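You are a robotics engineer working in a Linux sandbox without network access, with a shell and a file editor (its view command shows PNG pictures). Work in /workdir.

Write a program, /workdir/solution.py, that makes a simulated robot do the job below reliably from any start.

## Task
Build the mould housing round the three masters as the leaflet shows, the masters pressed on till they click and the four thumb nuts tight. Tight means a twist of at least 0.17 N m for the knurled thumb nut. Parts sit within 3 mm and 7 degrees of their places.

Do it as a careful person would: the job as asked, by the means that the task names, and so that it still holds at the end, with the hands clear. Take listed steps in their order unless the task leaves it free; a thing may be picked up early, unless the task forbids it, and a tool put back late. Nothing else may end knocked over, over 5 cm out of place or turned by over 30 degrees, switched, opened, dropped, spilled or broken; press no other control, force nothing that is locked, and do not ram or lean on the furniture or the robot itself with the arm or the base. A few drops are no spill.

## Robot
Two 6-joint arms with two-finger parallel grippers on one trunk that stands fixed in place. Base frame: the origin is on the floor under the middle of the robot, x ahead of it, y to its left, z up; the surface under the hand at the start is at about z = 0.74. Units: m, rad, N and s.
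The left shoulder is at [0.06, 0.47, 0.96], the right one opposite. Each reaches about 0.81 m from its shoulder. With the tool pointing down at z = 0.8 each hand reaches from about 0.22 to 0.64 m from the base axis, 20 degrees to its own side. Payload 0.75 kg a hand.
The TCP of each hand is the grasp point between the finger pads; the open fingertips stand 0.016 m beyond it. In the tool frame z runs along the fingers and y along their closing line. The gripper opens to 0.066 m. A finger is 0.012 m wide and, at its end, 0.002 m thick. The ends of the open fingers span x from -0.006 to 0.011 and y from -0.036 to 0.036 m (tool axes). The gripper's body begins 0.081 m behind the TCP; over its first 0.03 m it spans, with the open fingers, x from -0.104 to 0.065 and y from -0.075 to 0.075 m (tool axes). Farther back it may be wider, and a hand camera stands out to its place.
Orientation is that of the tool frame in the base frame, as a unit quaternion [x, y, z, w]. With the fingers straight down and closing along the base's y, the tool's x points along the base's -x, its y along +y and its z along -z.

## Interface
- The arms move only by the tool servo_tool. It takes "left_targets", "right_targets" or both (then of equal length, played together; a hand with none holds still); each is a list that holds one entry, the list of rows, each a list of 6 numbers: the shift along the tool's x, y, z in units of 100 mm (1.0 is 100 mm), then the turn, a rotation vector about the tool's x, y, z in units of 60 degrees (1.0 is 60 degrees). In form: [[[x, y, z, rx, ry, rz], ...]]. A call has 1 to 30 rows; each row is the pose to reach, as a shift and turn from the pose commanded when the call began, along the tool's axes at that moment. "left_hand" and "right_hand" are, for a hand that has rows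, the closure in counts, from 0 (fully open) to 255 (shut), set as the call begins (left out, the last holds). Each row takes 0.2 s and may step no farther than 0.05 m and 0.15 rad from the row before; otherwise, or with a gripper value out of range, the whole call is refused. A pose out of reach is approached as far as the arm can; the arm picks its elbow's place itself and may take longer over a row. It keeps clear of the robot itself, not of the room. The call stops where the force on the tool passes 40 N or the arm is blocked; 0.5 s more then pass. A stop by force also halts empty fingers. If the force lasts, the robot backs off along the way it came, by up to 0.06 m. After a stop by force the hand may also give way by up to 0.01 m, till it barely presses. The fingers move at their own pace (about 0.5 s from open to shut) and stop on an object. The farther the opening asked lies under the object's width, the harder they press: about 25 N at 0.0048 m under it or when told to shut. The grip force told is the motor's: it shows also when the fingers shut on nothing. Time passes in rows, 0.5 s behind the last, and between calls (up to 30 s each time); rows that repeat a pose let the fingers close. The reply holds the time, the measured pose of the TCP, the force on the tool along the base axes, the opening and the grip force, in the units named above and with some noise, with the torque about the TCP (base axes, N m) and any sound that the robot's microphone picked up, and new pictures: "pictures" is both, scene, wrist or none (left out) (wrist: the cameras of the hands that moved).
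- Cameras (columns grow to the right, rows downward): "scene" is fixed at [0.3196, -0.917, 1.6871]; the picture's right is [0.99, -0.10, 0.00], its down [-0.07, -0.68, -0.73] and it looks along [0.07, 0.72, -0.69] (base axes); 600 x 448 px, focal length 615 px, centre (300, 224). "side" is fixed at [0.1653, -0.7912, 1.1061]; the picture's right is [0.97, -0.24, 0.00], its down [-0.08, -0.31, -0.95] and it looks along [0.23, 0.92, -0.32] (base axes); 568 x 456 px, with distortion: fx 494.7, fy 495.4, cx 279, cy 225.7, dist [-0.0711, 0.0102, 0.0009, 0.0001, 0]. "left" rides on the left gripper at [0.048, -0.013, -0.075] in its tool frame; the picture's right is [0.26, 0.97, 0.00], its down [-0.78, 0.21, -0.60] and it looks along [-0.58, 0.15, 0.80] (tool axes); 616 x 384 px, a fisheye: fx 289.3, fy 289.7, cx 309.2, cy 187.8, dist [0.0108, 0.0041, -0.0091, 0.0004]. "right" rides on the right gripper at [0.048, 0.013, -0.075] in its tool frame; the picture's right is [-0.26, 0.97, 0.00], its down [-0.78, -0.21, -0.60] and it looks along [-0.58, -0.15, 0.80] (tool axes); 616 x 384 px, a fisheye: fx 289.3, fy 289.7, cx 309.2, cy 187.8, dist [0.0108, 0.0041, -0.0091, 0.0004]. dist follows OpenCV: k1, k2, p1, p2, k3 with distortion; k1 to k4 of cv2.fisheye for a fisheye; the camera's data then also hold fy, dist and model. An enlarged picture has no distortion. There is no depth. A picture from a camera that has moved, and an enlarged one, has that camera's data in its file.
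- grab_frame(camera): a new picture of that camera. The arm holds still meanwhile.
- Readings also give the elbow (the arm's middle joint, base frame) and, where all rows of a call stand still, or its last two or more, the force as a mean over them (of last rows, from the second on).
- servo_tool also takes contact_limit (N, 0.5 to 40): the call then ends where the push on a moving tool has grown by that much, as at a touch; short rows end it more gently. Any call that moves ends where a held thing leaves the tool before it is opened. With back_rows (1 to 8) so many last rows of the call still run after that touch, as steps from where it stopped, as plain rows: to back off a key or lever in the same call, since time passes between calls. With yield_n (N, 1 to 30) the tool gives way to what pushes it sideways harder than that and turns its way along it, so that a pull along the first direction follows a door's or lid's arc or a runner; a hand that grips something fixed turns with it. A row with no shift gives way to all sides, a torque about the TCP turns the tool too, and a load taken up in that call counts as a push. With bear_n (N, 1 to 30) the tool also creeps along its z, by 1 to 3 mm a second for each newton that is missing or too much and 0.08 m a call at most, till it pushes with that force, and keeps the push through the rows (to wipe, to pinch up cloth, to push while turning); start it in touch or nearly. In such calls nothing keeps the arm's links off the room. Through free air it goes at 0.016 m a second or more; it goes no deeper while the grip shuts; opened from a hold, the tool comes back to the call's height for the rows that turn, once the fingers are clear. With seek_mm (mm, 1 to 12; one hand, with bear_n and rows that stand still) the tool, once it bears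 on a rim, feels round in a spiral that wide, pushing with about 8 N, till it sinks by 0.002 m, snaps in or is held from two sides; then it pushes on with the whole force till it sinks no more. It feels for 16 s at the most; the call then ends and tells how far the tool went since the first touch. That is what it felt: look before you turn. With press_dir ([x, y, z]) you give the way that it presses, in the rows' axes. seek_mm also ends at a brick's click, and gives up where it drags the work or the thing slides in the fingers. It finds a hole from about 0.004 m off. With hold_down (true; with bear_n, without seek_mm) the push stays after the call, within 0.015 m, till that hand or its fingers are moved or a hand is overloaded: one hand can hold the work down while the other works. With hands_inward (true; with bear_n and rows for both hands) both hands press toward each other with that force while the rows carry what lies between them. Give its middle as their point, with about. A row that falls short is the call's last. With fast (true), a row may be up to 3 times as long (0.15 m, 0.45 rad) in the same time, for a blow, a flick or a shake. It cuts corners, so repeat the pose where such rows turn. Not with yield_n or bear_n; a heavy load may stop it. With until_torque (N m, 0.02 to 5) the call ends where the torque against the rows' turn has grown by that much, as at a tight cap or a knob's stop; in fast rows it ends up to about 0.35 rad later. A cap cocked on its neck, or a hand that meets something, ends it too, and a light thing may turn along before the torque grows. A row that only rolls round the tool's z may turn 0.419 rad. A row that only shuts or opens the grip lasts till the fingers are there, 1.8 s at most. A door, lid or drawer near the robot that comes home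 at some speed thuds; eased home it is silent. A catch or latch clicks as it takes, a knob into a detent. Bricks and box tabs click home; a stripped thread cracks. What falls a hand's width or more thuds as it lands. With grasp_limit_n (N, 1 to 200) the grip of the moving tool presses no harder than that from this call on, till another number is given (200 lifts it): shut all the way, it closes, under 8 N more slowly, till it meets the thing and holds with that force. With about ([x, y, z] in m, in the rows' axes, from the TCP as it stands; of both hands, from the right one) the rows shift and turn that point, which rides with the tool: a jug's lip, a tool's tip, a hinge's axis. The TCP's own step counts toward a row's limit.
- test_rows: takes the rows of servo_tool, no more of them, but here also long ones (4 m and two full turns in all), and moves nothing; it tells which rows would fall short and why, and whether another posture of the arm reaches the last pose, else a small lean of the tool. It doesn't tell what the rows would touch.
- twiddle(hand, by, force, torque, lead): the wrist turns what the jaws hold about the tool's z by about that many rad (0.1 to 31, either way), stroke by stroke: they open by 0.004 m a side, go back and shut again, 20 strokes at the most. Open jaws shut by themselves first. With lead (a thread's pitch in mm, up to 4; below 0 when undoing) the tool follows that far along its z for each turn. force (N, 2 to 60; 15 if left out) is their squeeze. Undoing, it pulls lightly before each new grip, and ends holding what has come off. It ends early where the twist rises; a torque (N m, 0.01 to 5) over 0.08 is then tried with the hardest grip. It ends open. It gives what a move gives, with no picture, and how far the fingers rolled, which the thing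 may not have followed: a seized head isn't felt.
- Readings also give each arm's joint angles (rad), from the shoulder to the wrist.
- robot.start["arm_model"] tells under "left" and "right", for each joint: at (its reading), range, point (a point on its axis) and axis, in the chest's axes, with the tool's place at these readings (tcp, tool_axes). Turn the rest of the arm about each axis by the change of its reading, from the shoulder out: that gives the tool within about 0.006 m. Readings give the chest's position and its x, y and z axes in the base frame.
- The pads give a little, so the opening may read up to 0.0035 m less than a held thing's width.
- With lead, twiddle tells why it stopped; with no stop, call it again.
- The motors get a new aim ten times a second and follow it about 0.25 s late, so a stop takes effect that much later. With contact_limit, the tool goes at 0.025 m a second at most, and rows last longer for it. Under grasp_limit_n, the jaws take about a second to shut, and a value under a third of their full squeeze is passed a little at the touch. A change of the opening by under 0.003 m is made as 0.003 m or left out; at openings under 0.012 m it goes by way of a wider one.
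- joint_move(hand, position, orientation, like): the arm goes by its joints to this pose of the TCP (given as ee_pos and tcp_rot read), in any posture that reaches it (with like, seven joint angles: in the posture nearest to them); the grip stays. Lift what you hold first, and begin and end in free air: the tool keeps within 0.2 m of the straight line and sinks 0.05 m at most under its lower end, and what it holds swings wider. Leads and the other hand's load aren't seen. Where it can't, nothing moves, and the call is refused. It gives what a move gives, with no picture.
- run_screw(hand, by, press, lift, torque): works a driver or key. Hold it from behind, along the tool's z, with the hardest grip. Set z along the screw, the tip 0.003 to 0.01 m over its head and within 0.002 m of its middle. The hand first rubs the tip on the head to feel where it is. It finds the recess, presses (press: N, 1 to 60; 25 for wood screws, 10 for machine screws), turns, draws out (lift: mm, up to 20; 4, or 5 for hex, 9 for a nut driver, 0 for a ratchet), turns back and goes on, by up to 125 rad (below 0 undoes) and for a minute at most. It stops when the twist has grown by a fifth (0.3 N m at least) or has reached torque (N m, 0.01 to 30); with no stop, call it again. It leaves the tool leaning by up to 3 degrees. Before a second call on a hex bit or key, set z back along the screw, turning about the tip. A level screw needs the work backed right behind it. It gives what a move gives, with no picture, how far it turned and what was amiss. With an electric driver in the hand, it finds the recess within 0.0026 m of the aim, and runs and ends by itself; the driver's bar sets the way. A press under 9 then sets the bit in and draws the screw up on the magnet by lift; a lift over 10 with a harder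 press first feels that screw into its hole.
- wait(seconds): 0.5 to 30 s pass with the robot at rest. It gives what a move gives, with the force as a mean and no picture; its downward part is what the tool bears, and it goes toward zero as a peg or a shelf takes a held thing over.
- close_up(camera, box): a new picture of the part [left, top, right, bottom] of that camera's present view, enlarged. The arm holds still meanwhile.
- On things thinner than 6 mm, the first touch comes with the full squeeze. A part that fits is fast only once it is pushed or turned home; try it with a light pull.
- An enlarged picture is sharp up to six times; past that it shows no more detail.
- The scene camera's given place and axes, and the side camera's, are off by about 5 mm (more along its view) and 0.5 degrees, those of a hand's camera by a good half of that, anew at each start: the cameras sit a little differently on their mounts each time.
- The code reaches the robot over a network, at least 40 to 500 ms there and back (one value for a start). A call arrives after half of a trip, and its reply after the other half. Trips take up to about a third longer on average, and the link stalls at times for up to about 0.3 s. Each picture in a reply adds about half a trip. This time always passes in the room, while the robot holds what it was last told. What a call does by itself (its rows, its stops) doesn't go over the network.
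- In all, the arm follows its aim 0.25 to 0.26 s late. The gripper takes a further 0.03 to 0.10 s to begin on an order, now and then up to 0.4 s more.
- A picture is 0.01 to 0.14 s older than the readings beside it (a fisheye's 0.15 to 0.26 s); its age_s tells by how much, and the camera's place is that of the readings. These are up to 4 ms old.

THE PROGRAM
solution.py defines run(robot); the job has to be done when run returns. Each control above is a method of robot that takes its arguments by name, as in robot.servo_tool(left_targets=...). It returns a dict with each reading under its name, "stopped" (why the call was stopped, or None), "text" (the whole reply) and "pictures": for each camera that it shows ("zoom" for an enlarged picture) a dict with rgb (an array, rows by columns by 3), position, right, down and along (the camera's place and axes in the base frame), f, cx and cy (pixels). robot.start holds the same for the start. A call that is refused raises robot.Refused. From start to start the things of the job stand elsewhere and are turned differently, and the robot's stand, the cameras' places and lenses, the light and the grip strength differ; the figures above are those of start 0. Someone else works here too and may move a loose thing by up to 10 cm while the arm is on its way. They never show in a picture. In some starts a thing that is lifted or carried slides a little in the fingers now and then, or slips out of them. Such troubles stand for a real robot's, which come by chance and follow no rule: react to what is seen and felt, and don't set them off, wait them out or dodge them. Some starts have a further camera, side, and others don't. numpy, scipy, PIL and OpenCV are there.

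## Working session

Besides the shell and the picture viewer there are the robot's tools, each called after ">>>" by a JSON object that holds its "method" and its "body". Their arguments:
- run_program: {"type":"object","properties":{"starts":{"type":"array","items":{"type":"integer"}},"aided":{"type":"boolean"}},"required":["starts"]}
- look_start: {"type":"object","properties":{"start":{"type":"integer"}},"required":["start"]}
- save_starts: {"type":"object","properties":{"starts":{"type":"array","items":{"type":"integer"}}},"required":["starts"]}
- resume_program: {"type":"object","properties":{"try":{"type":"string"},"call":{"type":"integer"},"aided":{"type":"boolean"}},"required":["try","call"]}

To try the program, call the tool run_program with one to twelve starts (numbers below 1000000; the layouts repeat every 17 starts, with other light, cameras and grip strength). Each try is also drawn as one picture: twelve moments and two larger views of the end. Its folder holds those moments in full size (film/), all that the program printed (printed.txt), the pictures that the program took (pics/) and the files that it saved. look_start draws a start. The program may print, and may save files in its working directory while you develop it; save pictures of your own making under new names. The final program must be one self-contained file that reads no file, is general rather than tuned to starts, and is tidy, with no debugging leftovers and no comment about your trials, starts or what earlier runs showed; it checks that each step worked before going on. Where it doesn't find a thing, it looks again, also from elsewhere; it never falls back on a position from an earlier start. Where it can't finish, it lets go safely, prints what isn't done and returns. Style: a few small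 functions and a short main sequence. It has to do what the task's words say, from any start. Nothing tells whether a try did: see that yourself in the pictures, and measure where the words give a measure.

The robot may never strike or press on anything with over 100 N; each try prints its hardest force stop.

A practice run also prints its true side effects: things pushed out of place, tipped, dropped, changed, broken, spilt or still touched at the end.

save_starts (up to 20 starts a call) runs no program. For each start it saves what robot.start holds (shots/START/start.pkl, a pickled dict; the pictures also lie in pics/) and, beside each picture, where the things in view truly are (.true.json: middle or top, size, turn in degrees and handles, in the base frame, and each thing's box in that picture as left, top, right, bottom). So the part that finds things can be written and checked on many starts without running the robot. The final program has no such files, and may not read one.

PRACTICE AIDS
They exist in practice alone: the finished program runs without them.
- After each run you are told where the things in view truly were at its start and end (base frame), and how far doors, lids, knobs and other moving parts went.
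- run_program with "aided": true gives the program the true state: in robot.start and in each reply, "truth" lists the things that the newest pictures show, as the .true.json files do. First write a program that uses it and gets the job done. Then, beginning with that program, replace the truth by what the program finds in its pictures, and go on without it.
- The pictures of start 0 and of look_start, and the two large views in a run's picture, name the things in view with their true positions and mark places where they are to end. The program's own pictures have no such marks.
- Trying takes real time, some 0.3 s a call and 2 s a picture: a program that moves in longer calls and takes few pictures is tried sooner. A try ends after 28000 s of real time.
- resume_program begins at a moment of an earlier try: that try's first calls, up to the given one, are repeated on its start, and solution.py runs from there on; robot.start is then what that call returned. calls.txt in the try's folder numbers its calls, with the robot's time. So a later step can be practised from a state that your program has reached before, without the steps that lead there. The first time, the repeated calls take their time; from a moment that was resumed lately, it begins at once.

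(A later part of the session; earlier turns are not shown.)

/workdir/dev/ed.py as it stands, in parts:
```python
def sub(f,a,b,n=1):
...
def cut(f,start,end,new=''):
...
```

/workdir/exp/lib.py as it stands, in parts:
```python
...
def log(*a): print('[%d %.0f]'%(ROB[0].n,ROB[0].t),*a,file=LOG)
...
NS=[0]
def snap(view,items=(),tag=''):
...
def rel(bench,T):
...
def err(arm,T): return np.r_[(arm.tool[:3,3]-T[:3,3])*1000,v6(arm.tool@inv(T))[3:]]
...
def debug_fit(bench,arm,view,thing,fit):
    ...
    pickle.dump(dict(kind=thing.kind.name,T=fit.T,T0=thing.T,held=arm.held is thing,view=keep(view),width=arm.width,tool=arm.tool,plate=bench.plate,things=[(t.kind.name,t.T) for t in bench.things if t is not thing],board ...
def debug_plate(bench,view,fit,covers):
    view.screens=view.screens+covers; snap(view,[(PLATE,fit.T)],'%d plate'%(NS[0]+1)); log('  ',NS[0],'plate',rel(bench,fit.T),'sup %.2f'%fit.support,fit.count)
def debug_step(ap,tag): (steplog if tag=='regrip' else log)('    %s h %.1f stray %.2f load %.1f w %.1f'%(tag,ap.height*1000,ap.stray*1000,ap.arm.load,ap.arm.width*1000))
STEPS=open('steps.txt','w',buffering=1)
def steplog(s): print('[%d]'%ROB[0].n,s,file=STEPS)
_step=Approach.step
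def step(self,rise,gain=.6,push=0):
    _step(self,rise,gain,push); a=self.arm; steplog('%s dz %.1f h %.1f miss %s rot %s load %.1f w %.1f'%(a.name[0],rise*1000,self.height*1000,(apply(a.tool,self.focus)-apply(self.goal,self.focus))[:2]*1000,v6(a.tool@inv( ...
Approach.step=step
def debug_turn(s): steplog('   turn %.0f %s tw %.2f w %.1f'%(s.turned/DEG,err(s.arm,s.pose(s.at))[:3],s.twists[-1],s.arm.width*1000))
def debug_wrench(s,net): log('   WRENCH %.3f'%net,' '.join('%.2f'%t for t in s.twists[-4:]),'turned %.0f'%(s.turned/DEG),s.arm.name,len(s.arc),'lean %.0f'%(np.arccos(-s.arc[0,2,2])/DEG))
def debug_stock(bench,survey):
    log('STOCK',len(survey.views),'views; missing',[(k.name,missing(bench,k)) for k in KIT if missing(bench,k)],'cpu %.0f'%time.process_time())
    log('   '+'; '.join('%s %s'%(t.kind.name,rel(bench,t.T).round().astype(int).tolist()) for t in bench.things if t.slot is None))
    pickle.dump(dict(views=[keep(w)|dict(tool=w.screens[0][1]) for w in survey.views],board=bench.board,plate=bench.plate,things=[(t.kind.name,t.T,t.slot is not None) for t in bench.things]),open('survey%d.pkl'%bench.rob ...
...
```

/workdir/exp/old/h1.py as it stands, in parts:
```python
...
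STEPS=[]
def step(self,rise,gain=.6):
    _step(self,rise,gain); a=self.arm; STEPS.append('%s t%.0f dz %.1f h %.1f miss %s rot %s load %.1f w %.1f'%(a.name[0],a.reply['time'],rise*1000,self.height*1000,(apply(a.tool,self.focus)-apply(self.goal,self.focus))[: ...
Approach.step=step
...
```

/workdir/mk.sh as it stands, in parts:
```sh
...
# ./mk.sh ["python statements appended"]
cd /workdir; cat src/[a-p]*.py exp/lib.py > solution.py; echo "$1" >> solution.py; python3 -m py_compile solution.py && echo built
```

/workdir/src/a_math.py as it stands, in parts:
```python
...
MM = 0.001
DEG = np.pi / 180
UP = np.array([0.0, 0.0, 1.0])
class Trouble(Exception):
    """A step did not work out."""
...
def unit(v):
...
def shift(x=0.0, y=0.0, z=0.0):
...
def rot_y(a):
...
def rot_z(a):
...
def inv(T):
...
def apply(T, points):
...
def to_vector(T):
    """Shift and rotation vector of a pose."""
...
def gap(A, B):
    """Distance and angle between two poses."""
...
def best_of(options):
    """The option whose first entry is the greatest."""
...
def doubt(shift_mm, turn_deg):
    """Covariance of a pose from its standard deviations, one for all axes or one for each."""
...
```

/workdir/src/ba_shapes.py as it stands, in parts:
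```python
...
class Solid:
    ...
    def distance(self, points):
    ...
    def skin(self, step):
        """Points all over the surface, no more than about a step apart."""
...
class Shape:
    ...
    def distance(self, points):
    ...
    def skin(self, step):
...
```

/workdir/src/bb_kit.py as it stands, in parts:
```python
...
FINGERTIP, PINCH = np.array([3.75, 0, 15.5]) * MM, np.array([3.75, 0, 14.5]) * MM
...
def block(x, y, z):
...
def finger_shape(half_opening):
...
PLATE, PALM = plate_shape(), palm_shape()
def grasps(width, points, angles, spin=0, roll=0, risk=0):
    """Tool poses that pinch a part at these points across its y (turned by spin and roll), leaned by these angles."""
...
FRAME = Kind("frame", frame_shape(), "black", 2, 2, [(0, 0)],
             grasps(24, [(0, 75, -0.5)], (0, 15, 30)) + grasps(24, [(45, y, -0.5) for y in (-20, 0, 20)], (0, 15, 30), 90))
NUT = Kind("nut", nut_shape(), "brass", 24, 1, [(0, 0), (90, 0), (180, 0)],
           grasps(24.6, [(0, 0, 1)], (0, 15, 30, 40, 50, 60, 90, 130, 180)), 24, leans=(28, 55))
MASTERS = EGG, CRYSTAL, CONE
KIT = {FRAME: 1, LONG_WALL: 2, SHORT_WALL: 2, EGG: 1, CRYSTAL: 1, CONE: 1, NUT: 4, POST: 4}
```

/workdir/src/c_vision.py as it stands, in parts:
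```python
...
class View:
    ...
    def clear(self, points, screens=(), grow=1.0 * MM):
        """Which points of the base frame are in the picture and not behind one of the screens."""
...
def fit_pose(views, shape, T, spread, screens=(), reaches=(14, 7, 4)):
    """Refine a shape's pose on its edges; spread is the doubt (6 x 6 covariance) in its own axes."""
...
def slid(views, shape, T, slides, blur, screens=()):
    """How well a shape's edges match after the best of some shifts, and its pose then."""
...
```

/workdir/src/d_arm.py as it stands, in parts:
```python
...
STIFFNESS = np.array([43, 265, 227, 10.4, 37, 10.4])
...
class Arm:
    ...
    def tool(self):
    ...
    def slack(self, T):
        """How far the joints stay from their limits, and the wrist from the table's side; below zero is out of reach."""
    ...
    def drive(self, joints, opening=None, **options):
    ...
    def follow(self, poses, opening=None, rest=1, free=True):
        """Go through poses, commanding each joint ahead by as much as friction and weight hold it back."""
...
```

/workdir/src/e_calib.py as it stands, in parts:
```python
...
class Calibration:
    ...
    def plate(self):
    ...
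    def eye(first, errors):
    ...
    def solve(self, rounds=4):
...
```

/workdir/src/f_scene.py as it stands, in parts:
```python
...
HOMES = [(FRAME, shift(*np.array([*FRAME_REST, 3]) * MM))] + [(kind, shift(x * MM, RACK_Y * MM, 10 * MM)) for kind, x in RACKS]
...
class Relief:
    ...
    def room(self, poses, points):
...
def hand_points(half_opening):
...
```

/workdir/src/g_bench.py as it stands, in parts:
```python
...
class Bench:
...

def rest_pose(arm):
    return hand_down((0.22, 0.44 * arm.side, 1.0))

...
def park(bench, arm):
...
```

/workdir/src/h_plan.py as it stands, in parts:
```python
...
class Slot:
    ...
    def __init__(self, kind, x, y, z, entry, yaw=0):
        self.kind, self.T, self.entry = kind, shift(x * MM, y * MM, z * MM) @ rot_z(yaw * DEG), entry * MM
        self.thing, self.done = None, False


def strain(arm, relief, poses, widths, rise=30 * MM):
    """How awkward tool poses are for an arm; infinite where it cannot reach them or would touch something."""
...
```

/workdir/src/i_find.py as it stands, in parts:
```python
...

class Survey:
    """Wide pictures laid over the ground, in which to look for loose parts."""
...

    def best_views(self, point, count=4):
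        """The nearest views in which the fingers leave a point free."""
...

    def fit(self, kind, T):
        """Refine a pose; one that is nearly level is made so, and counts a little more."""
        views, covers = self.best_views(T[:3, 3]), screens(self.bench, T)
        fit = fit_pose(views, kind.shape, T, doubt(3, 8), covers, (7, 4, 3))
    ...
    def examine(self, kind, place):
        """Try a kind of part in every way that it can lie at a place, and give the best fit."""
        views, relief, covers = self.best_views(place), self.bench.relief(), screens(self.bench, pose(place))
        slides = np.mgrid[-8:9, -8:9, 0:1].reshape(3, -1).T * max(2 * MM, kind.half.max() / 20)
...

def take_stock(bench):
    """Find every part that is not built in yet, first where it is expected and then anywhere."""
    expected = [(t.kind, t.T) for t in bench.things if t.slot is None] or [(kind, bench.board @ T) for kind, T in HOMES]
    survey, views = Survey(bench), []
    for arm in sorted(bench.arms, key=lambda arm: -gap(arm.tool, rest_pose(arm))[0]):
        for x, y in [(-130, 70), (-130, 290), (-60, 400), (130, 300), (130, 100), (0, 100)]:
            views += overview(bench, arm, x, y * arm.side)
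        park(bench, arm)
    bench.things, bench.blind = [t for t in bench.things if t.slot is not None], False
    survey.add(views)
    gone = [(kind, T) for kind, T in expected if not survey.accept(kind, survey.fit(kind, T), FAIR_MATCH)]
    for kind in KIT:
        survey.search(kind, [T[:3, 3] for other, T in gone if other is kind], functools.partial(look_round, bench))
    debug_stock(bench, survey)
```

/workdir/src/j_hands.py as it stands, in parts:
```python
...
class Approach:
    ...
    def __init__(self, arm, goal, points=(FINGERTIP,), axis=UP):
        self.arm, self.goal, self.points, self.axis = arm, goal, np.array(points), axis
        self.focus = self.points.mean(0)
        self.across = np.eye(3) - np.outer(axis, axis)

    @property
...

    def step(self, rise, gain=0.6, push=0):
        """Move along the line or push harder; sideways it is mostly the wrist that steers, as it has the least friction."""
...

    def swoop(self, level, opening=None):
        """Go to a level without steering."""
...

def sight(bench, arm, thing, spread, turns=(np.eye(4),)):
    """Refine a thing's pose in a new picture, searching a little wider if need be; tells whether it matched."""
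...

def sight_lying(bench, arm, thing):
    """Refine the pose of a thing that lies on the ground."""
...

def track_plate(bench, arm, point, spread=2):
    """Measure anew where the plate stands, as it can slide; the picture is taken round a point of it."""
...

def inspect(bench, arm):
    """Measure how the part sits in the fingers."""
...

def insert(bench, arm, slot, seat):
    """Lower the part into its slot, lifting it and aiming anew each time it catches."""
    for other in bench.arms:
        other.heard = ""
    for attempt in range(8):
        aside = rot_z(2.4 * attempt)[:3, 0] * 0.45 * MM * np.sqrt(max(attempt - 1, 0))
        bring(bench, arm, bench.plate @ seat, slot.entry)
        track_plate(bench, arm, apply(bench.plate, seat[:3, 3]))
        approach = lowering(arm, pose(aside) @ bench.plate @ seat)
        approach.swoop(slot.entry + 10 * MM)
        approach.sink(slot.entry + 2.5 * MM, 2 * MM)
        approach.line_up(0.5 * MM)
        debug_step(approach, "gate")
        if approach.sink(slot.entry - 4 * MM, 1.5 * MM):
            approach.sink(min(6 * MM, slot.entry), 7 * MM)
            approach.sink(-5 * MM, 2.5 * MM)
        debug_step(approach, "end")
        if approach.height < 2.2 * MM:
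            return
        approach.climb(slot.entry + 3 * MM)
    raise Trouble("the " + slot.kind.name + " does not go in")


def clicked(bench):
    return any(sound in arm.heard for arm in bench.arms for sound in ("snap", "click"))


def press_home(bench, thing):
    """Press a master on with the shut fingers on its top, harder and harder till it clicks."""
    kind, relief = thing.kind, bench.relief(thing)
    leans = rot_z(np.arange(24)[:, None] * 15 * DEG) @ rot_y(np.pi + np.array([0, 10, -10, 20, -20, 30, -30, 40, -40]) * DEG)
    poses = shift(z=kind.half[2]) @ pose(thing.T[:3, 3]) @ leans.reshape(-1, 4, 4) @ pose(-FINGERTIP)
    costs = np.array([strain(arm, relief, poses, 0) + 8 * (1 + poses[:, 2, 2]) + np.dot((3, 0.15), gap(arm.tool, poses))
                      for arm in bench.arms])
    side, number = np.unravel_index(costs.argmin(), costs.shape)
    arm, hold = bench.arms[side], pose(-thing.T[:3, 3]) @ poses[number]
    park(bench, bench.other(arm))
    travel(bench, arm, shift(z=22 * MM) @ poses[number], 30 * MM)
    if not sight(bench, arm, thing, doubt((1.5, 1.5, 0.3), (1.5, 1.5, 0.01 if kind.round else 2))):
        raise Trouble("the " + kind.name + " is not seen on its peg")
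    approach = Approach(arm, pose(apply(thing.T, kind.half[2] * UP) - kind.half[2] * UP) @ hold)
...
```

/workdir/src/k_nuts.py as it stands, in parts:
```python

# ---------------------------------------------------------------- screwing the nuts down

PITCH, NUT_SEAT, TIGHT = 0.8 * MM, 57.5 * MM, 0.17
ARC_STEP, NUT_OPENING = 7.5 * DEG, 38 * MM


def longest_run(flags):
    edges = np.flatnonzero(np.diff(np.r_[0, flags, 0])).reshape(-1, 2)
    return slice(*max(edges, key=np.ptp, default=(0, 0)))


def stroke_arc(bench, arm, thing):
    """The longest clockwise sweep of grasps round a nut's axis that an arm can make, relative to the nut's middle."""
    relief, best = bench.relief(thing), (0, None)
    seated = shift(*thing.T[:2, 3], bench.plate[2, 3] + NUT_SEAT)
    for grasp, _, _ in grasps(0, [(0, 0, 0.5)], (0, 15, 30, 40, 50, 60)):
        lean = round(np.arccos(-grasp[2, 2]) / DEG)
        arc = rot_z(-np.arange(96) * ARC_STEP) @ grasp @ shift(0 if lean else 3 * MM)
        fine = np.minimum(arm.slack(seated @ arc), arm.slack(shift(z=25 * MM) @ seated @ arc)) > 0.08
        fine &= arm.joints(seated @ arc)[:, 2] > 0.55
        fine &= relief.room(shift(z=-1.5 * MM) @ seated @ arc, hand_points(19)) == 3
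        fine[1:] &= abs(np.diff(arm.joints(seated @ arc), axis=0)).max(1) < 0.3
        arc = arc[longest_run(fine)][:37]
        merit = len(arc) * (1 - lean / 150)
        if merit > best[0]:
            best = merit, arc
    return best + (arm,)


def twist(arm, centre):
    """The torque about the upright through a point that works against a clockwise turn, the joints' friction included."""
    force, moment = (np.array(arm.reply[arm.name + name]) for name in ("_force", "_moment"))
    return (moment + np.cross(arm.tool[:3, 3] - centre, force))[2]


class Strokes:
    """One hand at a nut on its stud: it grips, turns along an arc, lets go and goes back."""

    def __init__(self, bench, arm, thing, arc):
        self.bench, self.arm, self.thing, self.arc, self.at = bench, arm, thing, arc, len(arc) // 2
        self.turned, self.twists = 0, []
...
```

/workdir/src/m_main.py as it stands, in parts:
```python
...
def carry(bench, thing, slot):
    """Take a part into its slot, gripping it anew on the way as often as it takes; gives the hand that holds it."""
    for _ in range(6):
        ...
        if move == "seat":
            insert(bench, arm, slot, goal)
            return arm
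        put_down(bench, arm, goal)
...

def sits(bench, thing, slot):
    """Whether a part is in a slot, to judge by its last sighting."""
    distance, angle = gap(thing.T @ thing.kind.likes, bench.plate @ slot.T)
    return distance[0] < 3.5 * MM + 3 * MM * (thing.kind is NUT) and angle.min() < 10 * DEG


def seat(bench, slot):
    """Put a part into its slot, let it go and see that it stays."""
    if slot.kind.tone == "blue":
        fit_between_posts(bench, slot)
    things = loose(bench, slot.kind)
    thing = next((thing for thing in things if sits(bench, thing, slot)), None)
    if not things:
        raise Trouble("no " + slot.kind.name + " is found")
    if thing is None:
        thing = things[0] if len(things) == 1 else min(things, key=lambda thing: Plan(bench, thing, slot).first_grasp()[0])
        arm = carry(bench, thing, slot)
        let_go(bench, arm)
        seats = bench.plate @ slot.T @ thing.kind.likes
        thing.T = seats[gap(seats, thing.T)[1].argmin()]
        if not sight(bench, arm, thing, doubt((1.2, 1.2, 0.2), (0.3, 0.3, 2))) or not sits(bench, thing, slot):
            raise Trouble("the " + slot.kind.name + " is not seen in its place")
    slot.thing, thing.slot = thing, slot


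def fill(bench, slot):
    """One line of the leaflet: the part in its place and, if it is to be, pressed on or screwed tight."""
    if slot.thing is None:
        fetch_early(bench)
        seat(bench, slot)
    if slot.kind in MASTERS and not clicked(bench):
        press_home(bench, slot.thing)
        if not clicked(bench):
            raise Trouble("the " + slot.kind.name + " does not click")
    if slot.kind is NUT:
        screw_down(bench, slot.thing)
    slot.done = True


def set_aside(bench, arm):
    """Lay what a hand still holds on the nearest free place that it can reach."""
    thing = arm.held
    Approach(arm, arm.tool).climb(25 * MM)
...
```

```bash
cd /workdir && cp -r src out/src_028 && cat dev/ed.py && cat > /tmp/e.py <<'E'
import sys; sys.path.insert(0,'dev')
from ed import *
f='src/j_hands.py'
sub(f,'''        self.focus = self.points.mean(0)
        self.across = np.eye(3) - np.outer(axis, axis)
''','''        self.focus, self.at_ease = self.points.mean(0), None
        self.across = np.eye(3) - np.outer(axis, axis)

    @property
    def miss(self):
        return (apply(self.goal, self.focus) - apply(self.arm.tool, self.focus)) @ self.across
''')
cut(f,'    def step(self, rise, gain=0.6, push=0):','    def swoop(','''    def command(self, changes):
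        if not self.arm.drive(self.arm.joints(self.arm.target) + changes):
            raise Trouble("the " + self.arm.name + " arm was stopped")

    def step(self, rise, gain=0.6):
        """Move along the line; sideways it is mostly the wrist that steers, as it has the least friction."""
        along, rates = np.eye(3) - self.across, self.arm.rates(self.focus)
        miss = np.r_[self.miss, to_vector(self.goal @ inv(self.arm.tool))[3:]]
        care = (np.kron(np.diag([1, 0]), self.across / (0.3 * MM) ** 2 + along / (2 * MM) ** 2)
                + np.kron(np.diag([0, 1]), self.across / (0.45 * DEG) ** 2 + along / (0.15 * DEG) ** 2))
        steer = np.linalg.solve(rates.T @ care @ rates + np.diag(self.EASE ** -2), rates.T @ care @ miss)
        self.command(gain * steer + np.linalg.solve(rates, np.r_[rise * self.axis, 0, 0, 0]))

    def push(self, force, rows=1):
        """Have the joints' springs add a force to what the hand bears on."""
        if self.at_ease is None:
            self.at_ease = self.arm.joints(self.arm.target)
        self.command(np.outer(np.arange(1, rows + 1) / rows, force @ self.arm.rates(self.focus)[:3] / STIFFNESS))

    def ease(self):
        """Take the push off again, slowly."""
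        if self.at_ease is not None:
            self.command(np.outer(np.linspace(0.2, 1, 5), self.at_ease - self.arm.joints(self.arm.target)))
        self.at_ease = None

''')
cut(f,'def sight(bench, arm, thing','def sight_lying','''def match(views, shape, T, spread, covers, turns):
    """Fit a shape near a pose, searching a little wider, and in these turns, if it does not match well at once."""
    fit = fit_pose(views, shape, T, spread, covers, (24, 14, 7, 4))
    if fit.support >= FAIR_MATCH:
        return fit
    slides = np.mgrid[-8:9, -8:9, 0:1].reshape(3, -1).T * 0.4 * np.sqrt(spread[:3, :3].trace() / 2)
    starts = [slid(views, shape, T @ turned, slides, 4, covers)[1] for turned in turns]
    fits = [fit_pose(views, shape, start, spread, covers, (14, 7, 4)) for start in starts]
    return best_of([(fit.support + 0.05, fit)] + [(other.support, other) for other in fits])[1]


def sight(bench, arm, thing, spread, turns=(np.eye(4),)):
    """Refine a thing's pose in a new picture; tells whether it matched."""
    view = arm.look(thing.corners, 25)
    fit = match([view], thing.kind.shape, thing.T, spread, screens(bench, thing.T, thing), turns)
    debug_fit(bench, arm, view, thing, fit)
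    if fit.support > GOOD_MATCH:
        thing.T = fit.T
    return fit.support > GOOD_MATCH


''')
cut(f,'def track_plate(','def inspect(','''def track_plate(bench, views, spread=2 * MM, turns=()):
    """Measure anew where the plate stands, as it can slide: by the frame once that is on, and then by itself."""
    fits = []
    for frame in [thing for thing in bench.things if thing.kind is FRAME and thing.slot] + [None]:
        shape, T = (FRAME.shape, frame.T) if frame else (PLATE, bench.plate)
        covers = [(thing.kind.shape, thing.T) for thing in bench.things if thing is not frame]
        fits.append(match(views, shape, T, doubt((spread / MM,) * 2 + (0.02,), (0.005, 0.005, spread / 3 / MM)), covers, turns))
        debug_plate(bench, views[0], fits[-1], covers, shape)
        if fits[-1].support > 0.45:
            bench.move_plate(fits[-1].T @ inv(T) @ bench.plate)
            spread, turns = 1.5 * MM, ()
    if max(fit.support for fit in fits) < GOOD_MATCH and fits[0].count > 40:
        raise Trouble("the base plate is not where it was")


def look_at_slot(bench, arm, slot):
    size = np.maximum(slot.kind.half[:2].max(), 35 * MM) / MM
    track_plate(bench, [arm.look(apply(bench.plate, slot.T[:3, 3]) + block((-size, size), (-size, size), (-35, 0)))])


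''')
cut(f,'def insert(bench','ZZZ' if 0 else None,'''def insert(bench, arm, slot, seat):
    """Lower the part into its slot, lifting it and aiming anew each time it catches."""
    for other in bench.arms:
        other.heard = ""
    for attempt in range(8):
        aside = rot_z(2.4 * attempt)[:3, 0] * 0.45 * MM * np.sqrt(max(attempt - 1, 0))
        bring(bench, arm, bench.plate @ seat, slot.entry)
        look_at_slot(bench, arm, slot)
        approach = lowering(arm, pose(aside) @ bench.plate @ seat)
        approach.swoop(slot.entry + 10 * MM)
        approach.sink(slot.entry + 2.5 * MM, 2 * MM)
        approach.line_up(0.5 * MM)
        debug_step(approach, "gate")
        if approach.sink(slot.entry - 4 * MM, 1.5 * MM):
            approach.sink(min(6 * MM, slot.entry), 7 * MM)
            approach.sink(-5 * MM, 2.5 * MM)
        debug_step(approach, "end")
        if approach.height < 2.2 * MM:
            return approach
        approach.climb(slot.entry + 3 * MM)
    raise Trouble("the " + slot.kind.name + " does not go in")


def clicked(bench):
    return any(sound in arm.heard for arm in bench.arms for sound in ("snap", "click"))


def push_till_click(bench, approach, most):
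    """Push down harder and harder, and sideways against the way that the master tips, till it clicks or slips."""
    lowest = approach.height - 3 * MM
    for _ in range(most // 4 + 3):
        if clicked(bench) or approach.height < lowest or np.linalg.norm(approach.miss) > 5 * MM:
            break
        approach.push(0.5 * approach.miss / MM - np.clip(most - approach.arm.load, 0, 4) * UP)
        debug_step(approach, "press")
    approach.ease()


def prodding(arm, relief, point, leans):
    """Poses of the shut hand with its tip on a point, and how badly each suits a push straight down."""
    turns = rot_z(np.arange(24)[:, None] * 15 * DEG) @ rot_y(np.pi + np.r_[0, leans, np.negative(leans)] * DEG)
    poses = pose(point) @ turns.reshape(-1, 4, 4) @ pose(-FINGERTIP)
    askew = abs(np.cross(unit((point - arm.shoulder) * (1, 1, 0)), poses[:, :3, 2])[:, 2])
    return poses, strain(arm, relief, shift(z=5 * MM) @ poses, 0) + 8 * askew


def press_home(bench, thing):
    """Press a master on with the shut fingers on its top."""
    kind, relief, top = thing.kind, bench.relief(thing), thing.kind.half[2] * UP
    poses, costs = map(np.array, zip(*(prodding(arm, relief, apply(thing.T, top), (10, 20, 30, 40)) for arm in bench.arms)))
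    costs += 8 * (1 + poses[..., 2, 2]) + [np.dot((3, 0.15), gap(arm.tool, poses[0])) for arm in bench.arms]
    side, number = np.unravel_index(costs.argmin(), costs.shape)
    arm, hold = bench.arms[side], pose(-apply(thing.T, top)) @ poses[side, number]
    park(bench, bench.other(arm))
    travel(bench, arm, shift(z=22 * MM) @ poses[side, number], 30 * MM)
    if not sight(bench, arm, thing, doubt((1.5, 1.5, 0.3), (1.5, 1.5, 0.01 if kind.round else 2))):
        raise Trouble("the " + kind.name + " is not seen on its peg")
    approach = Approach(arm, pose(apply(thing.T, top)) @ hold)
    approach.swoop(13 * MM, 0)
    approach.sink(5.5 * MM)
    approach.line_up(0.5 * MM, 4)
    approach.sink(-3 * MM, 2 * MM)
    push_till_click(bench, approach, 32)
    approach.climb(approach.height + 3 * MM)
    approach.swoop(25 * MM)
''')
open('src/k_nuts.py','w').write('''

# ---------------------------------------------------------------- screwing the nuts down

PITCH, NUT_SEAT, FRAME_TOP, NUT_OPENING = 0.8 * MM, 57.5 * MM, 51 * MM, 38 * MM
TIGHT, HOLD_DOWN, TURN = 0.17, 20, 2 * np.pi


def longest_run(flags):
    edges = np.flatnonzero(np.diff(np.r_[0, flags, 0])).reshape(-1, 2)
    return slice(*max(edges, key=np.ptp, default=(0, 0)))


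def stroke_arc(bench, arm, thing, step=2.5 * DEG):
    """The best clockwise sweep of grasps round a nut's axis: the first grasp, from the nut's middle, and the angle."""
    relief, seated, options = bench.relief(thing), shift(*thing.T[:2, 3], bench.plate[2, 3] + NUT_SEAT), []
    for grasp, _, _ in grasps(0, [(0, 0, 0.5)], (0, 15, 25, 35, 42, 48, 54)):
        lean = round(np.arccos(min(-grasp[2, 2], 1)) / DEG)
        arc = rot_z(-np.arange(0, 2 * TURN, step)) @ grasp @ shift(0 if lean else 3 * MM)
        joints = arm.joints(seated @ arc)
        fine = (arm.slack(seated @ arc) > 0.04) & (arm.slack(shift(z=25 * MM) @ seated @ arc) > 0) & (joints[:, 2] > 0.5)
        fine[1:] &= abs(np.diff(joints, axis=0)).max(1) < 3.3 * step
        fine[fine] = relief.room(shift(z=-1.5 * MM) @ seated @ arc[fine], hand_points(19)) == 3
        run = longest_run(fine)
        span = min((run.stop - run.start - 1) * step, 0.75 * TURN)
        options.append((span * np.exp(-lean / 60), arc[run.start], span))
    _, first, span = best_of(options)
    if span < 15 * DEG:
        raise Trouble("the " + arm.name + " hand cannot turn the nut")
    return first, span


def hold_down(bench, arm, sweep):
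    """Press the housing onto the board with the shut fingers on the frame, clear of the other hand's sweep."""
    poses, costs = prodding(arm, bench.relief(), apply(bench.plate, (0, 72 * MM * arm.side, FRAME_TOP)), (15, 30, 45, 55))
    poses, costs = poses[np.isfinite(costs)], costs[np.isfinite(costs)]
    spare = np.min([hand_gap(T, 19, poses) for T in sweep], 0, initial=60 * MM) - 20 * MM
    if not (spare > 0).any():
        raise Trouble("the " + arm.name + " hand cannot hold the housing down")
    approach = Approach(arm, poses[np.argmin(costs + 30 * MM / np.maximum(spare, 1e-9))])
    travel(bench, arm, shift(z=25 * MM) @ approach.goal, 0)
    approach.swoop(0)
    approach.push(-HOLD_DOWN * UP, 5)
    debug_step(approach, "hold")
    if arm.load < HOLD_DOWN / 2 or approach.height < -7 * MM:
        raise Trouble("the " + arm.name + " hand misses the frame")
    return approach


class Strokes:
    """One hand at a nut on its stud: it grips, turns along an arc, lets go and goes back."""

    def __init__(self, bench, arm, slot):
        self.bench, self.arm, self.slot, self.thing = bench, arm, slot, slot.thing
        self.first, self.span = stroke_arc(bench, arm, slot.thing)
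        self.at, self.twists = self.span / 2, []

    def pose(self, at):
        return pose(self.thing.T[:3, 3]) @ rot_z(-at) @ self.first

    def look(self):
        if not sight(self.bench, self.arm, self.thing, doubt((2.5, 2.5, 0.7), (0.3, 0.3, 0.01))):
            raise Trouble("the nut is not seen on its stud")

    def arrive(self):
        look_at_slot(self.bench, self.arm, self.slot)
        self.look()
        if not sits(self.bench, self.thing, self.slot):
            raise Trouble("the nut is beside its stud")
        approach = Approach(self.arm, self.pose(self.at))
        approach.swoop(10 * MM)
        approach.sink(0.5 * MM, 4 * MM)

    def move(self, end, opening=None):
        """Go to a place on the arc; if the grip is to change, the fingers first get time for that."""
        stops = np.linspace(self.at, end, int(abs(end - self.at) / (7.6 * DEG)) + 2)
        stops = np.r_[stops[:1].repeat(0 if opening is None else 3), stops[1:]]
        done, self.at = self.arm.follow(self.pose(stops), opening, free=bool(opening)), end
        if not done or self.arm.width < 19 * MM:
            raise Trouble("the " + self.arm.name + " hand has lost the nut")

    def regrip(self, at, look):
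        self.move(at, NUT_OPENING)
        if look:
            self.look()
        approach = Approach(self.arm, self.pose(at))
        debug_step(approach, "regrip")
        if approach.height < -3 * MM:
            approach.climb(-2.5 * MM)
        if approach.height > 2.5 * MM:
            approach.sink(1 * MM)
        approach.line_up(2 * MM, 2)

    def turn(self, end, opening=None):
        """Turn the nut on; gives the torque that then works against the turn, the joints' friction included."""
        angle = end - self.at
        self.move(end, opening)
        self.slot.turned += angle
        self.thing.T = shift(z=-angle * PITCH / TURN * (self.slot.turned < 6 * TURN)) @ self.thing.T
        force, moment = (np.array(self.arm.reply[self.arm.name + name]) for name in ("_force", "_moment"))
        self.twists.append((moment + np.cross(self.arm.tool[:3, 3] - self.thing.T[:3, 3], force))[2])
        debug_turn(self)
        return self.twists[-1]

    def leave(self):
        self.arm.follow(self.arm.tool[None], NUT_OPENING, 2)
        Approach(self.arm, self.arm.tool).swoop(25 * MM)


def screw_down(bench, slot):
    """With the other hand holding the housing, run a nut down and tighten it."""
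    arm = bench.arms[int(slot.T[1, 3] < 0)]
    strokes = Strokes(bench, arm, slot)
    park(bench, bench.other(arm))
    travel(bench, arm, shift(z=25 * MM) @ strokes.pose(strokes.at), NUT_OPENING)
    holder = hold_down(bench, bench.other(arm), strokes.pose(np.linspace(0, strokes.span, 16)))
    strokes.arrive()
    work(strokes)
    strokes.leave()
    strokes.look()
    holder.ease()
    holder.swoop(25 * MM)


def work(strokes):
    slot, count = strokes.slot, 0
    while slot.turned + strokes.span < 5 * TURN:
        strokes.regrip(0, count % max(round(TURN / strokes.span), 2) == 0)
        strokes.turn(strokes.span, 0)
        count += 1
    ends = np.linspace(0, strokes.span, int(strokes.span / (23 * DEG)) + 2)[1:]
    free, met = [[] for _ in ends], False
    while not met:
        if slot.turned > 8.5 * TURN:
            raise Trouble("the nut does not get tight")
        strokes.regrip(0, count % max(round(TURN / strokes.span), 2) == 0)
        count += 1
        for k, end in enumerate(ends):
            twist = strokes.turn(end, None if k else 0)
            if free[k] and twist > np.median(free[k]) + 0.12:
                met = True
                break
            free[k].append(twist)
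    for n in range(4):
        strokes.regrip(max(strokes.span / 2 - 15 * DEG, 0), True)
        for k in range(5):
            strokes.turn(strokes.at + 5 * DEG, None if k else 0)
        debug_wrench(strokes, np.median([x for f in free for x in f]))
''')
f='src/g_bench.py'
sub(f,'''def rest_pose(arm):''','''def hand_gap(tool, half_opening, poses):
    """How far a hand at each of these poses stays from one at the tool's pose."""
    points = apply(inv(tool) @ poses, np.r_[PALM.skin(25 * MM), finger_shape(6).skin(20 * MM)])
    return np.minimum(PALM.distance(points), finger_shape(half_opening).distance(points)).min(-1)


def rest_pose(arm):''')
f='src/h_plan.py'
sub(f,"        self.thing, self.done = None, False\n","        self.thing, self.done, self.turned = None, False, 0\n")
sub(f,'''def strain(arm''','''def sits(bench, thing, slot):
    """Whether a part is in a slot, to judge by its last sighting; a nut may be anywhere along its thread."""
    offset = apply(inv(bench.plate), thing.T[:3, 3]) - slot.T[:3, 3]
    offset[2] -= np.clip(offset[2], -5 * MM, 0) * (thing.kind is NUT)
    return np.linalg.norm(offset) < 4 * MM and gap(thing.T @ thing.kind.likes, bench.plate @ slot.T)[1].min() < 10 * DEG


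def strain(arm''')
f='src/m_main.py'
cut(f,'def sits(bench','def seat(','')
sub(f,'''            insert(bench, arm, slot, goal)
            return arm''','''            return insert(bench, arm, slot, goal)''')
sub(f,"gives the hand that holds it.","gives the last approach.")
cut(f,'def seat(bench','def set_aside','''def seat(bench, slot):
    """Put a part into its slot, let it go and see that it stays."""
    if not loose(bench, slot.kind):
        raise Trouble("no " + slot.kind.name + " is found")
    fetch_early(bench)
    things = loose(bench, slot.kind)
    thing = things[0] if len(things) == 1 else min(things, key=lambda thing: Plan(bench, thing, slot).first_grasp()[0])
    approach, slot.turned = carry(bench, thing, slot), 0
    if slot.kind in MASTERS:
        push_till_click(bench, approach, 24)
    let_go(bench, approach.arm)
    if slot.kind is NUT:
        look_at_slot(bench, approach.arm, slot)
    seats = bench.plate @ slot.T @ thing.kind.likes
    thing.T = seats[gap(seats, thing.T)[1].argmin()]
    if not sight(bench, approach.arm, thing, doubt((1.2, 1.2, 0.2), (0.3, 0.3, 2))) or not sits(bench, thing, slot):
        raise Trouble("the " + slot.kind.name + " is not seen in its place")
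    return thing


def fill(bench, slot):
    """One line of the leaflet: the part in its place and, if it is to be, pressed on or screwed tight."""
    if slot.kind.tone == "blue":
        fit_between_posts(bench, slot)
    slot.thing = next((thing for thing in loose(bench, slot.kind) if sits(bench, thing, slot)), None) or seat(bench, slot)
    slot.thing.slot = slot
    if slot.kind in MASTERS and not clicked(bench):
        press_home(bench, slot.thing)
        if not clicked(bench):
            raise Trouble("the " + slot.kind.name + " does not click")
    if slot.kind is NUT:
        screw_down(bench, slot)
    slot.done = True


''')
f='src/i_find.py'
cut(f,'def take_stock',None,'''def take_stock(bench):
    """Find the plate and every part that is not built in yet, first where it is expected and then anywhere."""
    survey, views = Survey(bench), []
    for arm in sorted(bench.arms, key=lambda arm: -gap(arm.tool, rest_pose(arm))[0]):
        for x, y in [(-130, 70), (-130, 290), (-60, 400), (130, 300), (130, 100), (0, 100)]:
            views += overview(bench, arm, x, y * arm.side)
        park(bench, arm)
    if not bench.blind:
        track_plate(bench, best_views(views, bench.plate[:3, 3]), 12 * MM, rot_z(np.arange(-20, 21, 5) * DEG))
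    for slot in bench.slots:
        if slot.thing and not slot.done:
            slot.thing.slot, slot.thing = None, None
    expected = [(t.kind, t.T) for t in bench.things if t.slot is None] or [(kind, bench.board @ T) for kind, T in HOMES]
    bench.things, bench.blind = [t for t in bench.things if t.slot is not None], False
    survey.add(views)
    gone = [(kind, T) for kind, T in expected if not survey.accept(kind, survey.fit(kind, T), FAIR_MATCH)]
    for kind in KIT:
        survey.search(kind, [T[:3, 3] for other, T in gone if other is kind], functools.partial(look_round, bench))
    debug_stock(bench, survey)
''')
cut(f,'    def best_views(self','    def fit(self','')
sub(f,'class Survey:','''def best_views(views, point, count=4):
    """The nearest views in which the fingers leave a point free."""
    points = point + block((-12, 12), (-12, 12), (0,))
    merit = [view.clear(points).mean() ** 2 / np.linalg.norm(point - view.T[:3, 3]) for view in views]
    return [views[k] for k in np.argsort(merit)[::-1][:count] if merit[k] > 0]


class Survey:''')
sub(f,"self.best_views(T[:3, 3])","best_views(self.views, T[:3, 3])")
sub(f,"self.best_views(place)","best_views(self.views, place)")
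f='exp/lib.py'
cut(f,'def debug_plate','def debug_step','''def debug_plate(bench,view,fit,covers,shape):
    sc=view.screens; view.screens=sc+covers; snap(view,[(shape,fit.T)],'%d plate'%(NS[0]+1)); view.screens=sc; log('  ',NS[0],'plate' if shape is PLATE else 'byframe',rel(bench,fit.T),'sup %.2f'%fit.support,fit.count)
''')
sub(f,"def step(self,rise,gain=.6,push=0):\n    _step(self,rise,gain,push)","def step(self,rise,gain=.6):\n    _step(self,rise,gain)")
cut(f,'def debug_turn','def debug_stock','''def debug_turn(s):
    a=s.arm; r=a.reply; M=np.array(r[a.name+'_moment']); lag=(a.joints(a.target)-a.joints(a.tool))*STIFFNESS; o=s.bench.other(a).name
    steplog('   turn %.0f at %.0f %s tw %.2f mz %.2f Mv %.2f lag6 %.2f w %.1f ff %.0f F %s hold %.0f'%(s.slot.turned/DEG,s.at/DEG,err(a,s.pose(s.at)),s.twists[-1],-M@a.tool[:3,2],M[2],lag[5],a.width*1000,r[a.name+'_finger_force'],np.array(r[a.name+'_force']),r[o+'_force'][2]))
def debug_wrench(s,net): log('   WRENCH %.3f'%net,' '.join('%.2f'%t for t in s.twists[-5:]),'turned %.0f'%(s.slot.turned/DEG),s.arm.name,'span %.0f'%(s.span/DEG),'lean %.0f'%(np.arccos(min(-s.first[2,2],1))/DEG))
''')
E
python3 /tmp/e.py && ./mk.sh "RESUME='028_start22/state12.pkl'; MAXTROUBLE=1"
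```

```text
def sub(f,a,b,n=1):
    s=open(f).read()
    if s.count(a)<1: print('NOT FOUND',f,repr(a[:70])); return
    open(f,'w').write(s.replace(a,b) if n==0 else s.replace(a,b,n))
def cut(f,start,end,new=''):
    s=open(f).read(); i=s.index(start); j=s.index(end,i) if end else len(s); open(f,'w').write(s[:i]+new+s[j:])
built
```

```bash
cd /workdir; wc -l src/*.py; cat mk.sh; ls runs | tail -20
```

```text
  115 src/a_math.py
  132 src/ba_shapes.py
  142 src/bb_kit.py
  212 src/c_vision.py
  176 src/d_arm.py
   95 src/e_calib.py
   88 src/f_scene.py
  158 src/g_bench.py
  188 src/h_plan.py
  146 src/i_find.py
  304 src/j_hands.py
  148 src/k_nuts.py
  169 src/m_main.py
 2073 total
#!/bin/bash
# ./mk.sh ["python statements appended"]
cd /workdir; cat src/[a-p]*.py exp/lib.py > solution.py; echo "$1" >> solution.py; python3 -m py_compile solution.py && echo built
024_start3
024_start4
024_start6
024_start7
024_start8
024_start9
025_start0
025_start10
025_start11
025_start16
025_start3
025_start8
026_start0
027_start8
028_start19
028_start22
028_start27
028_start29
028_start30
028_start31
```

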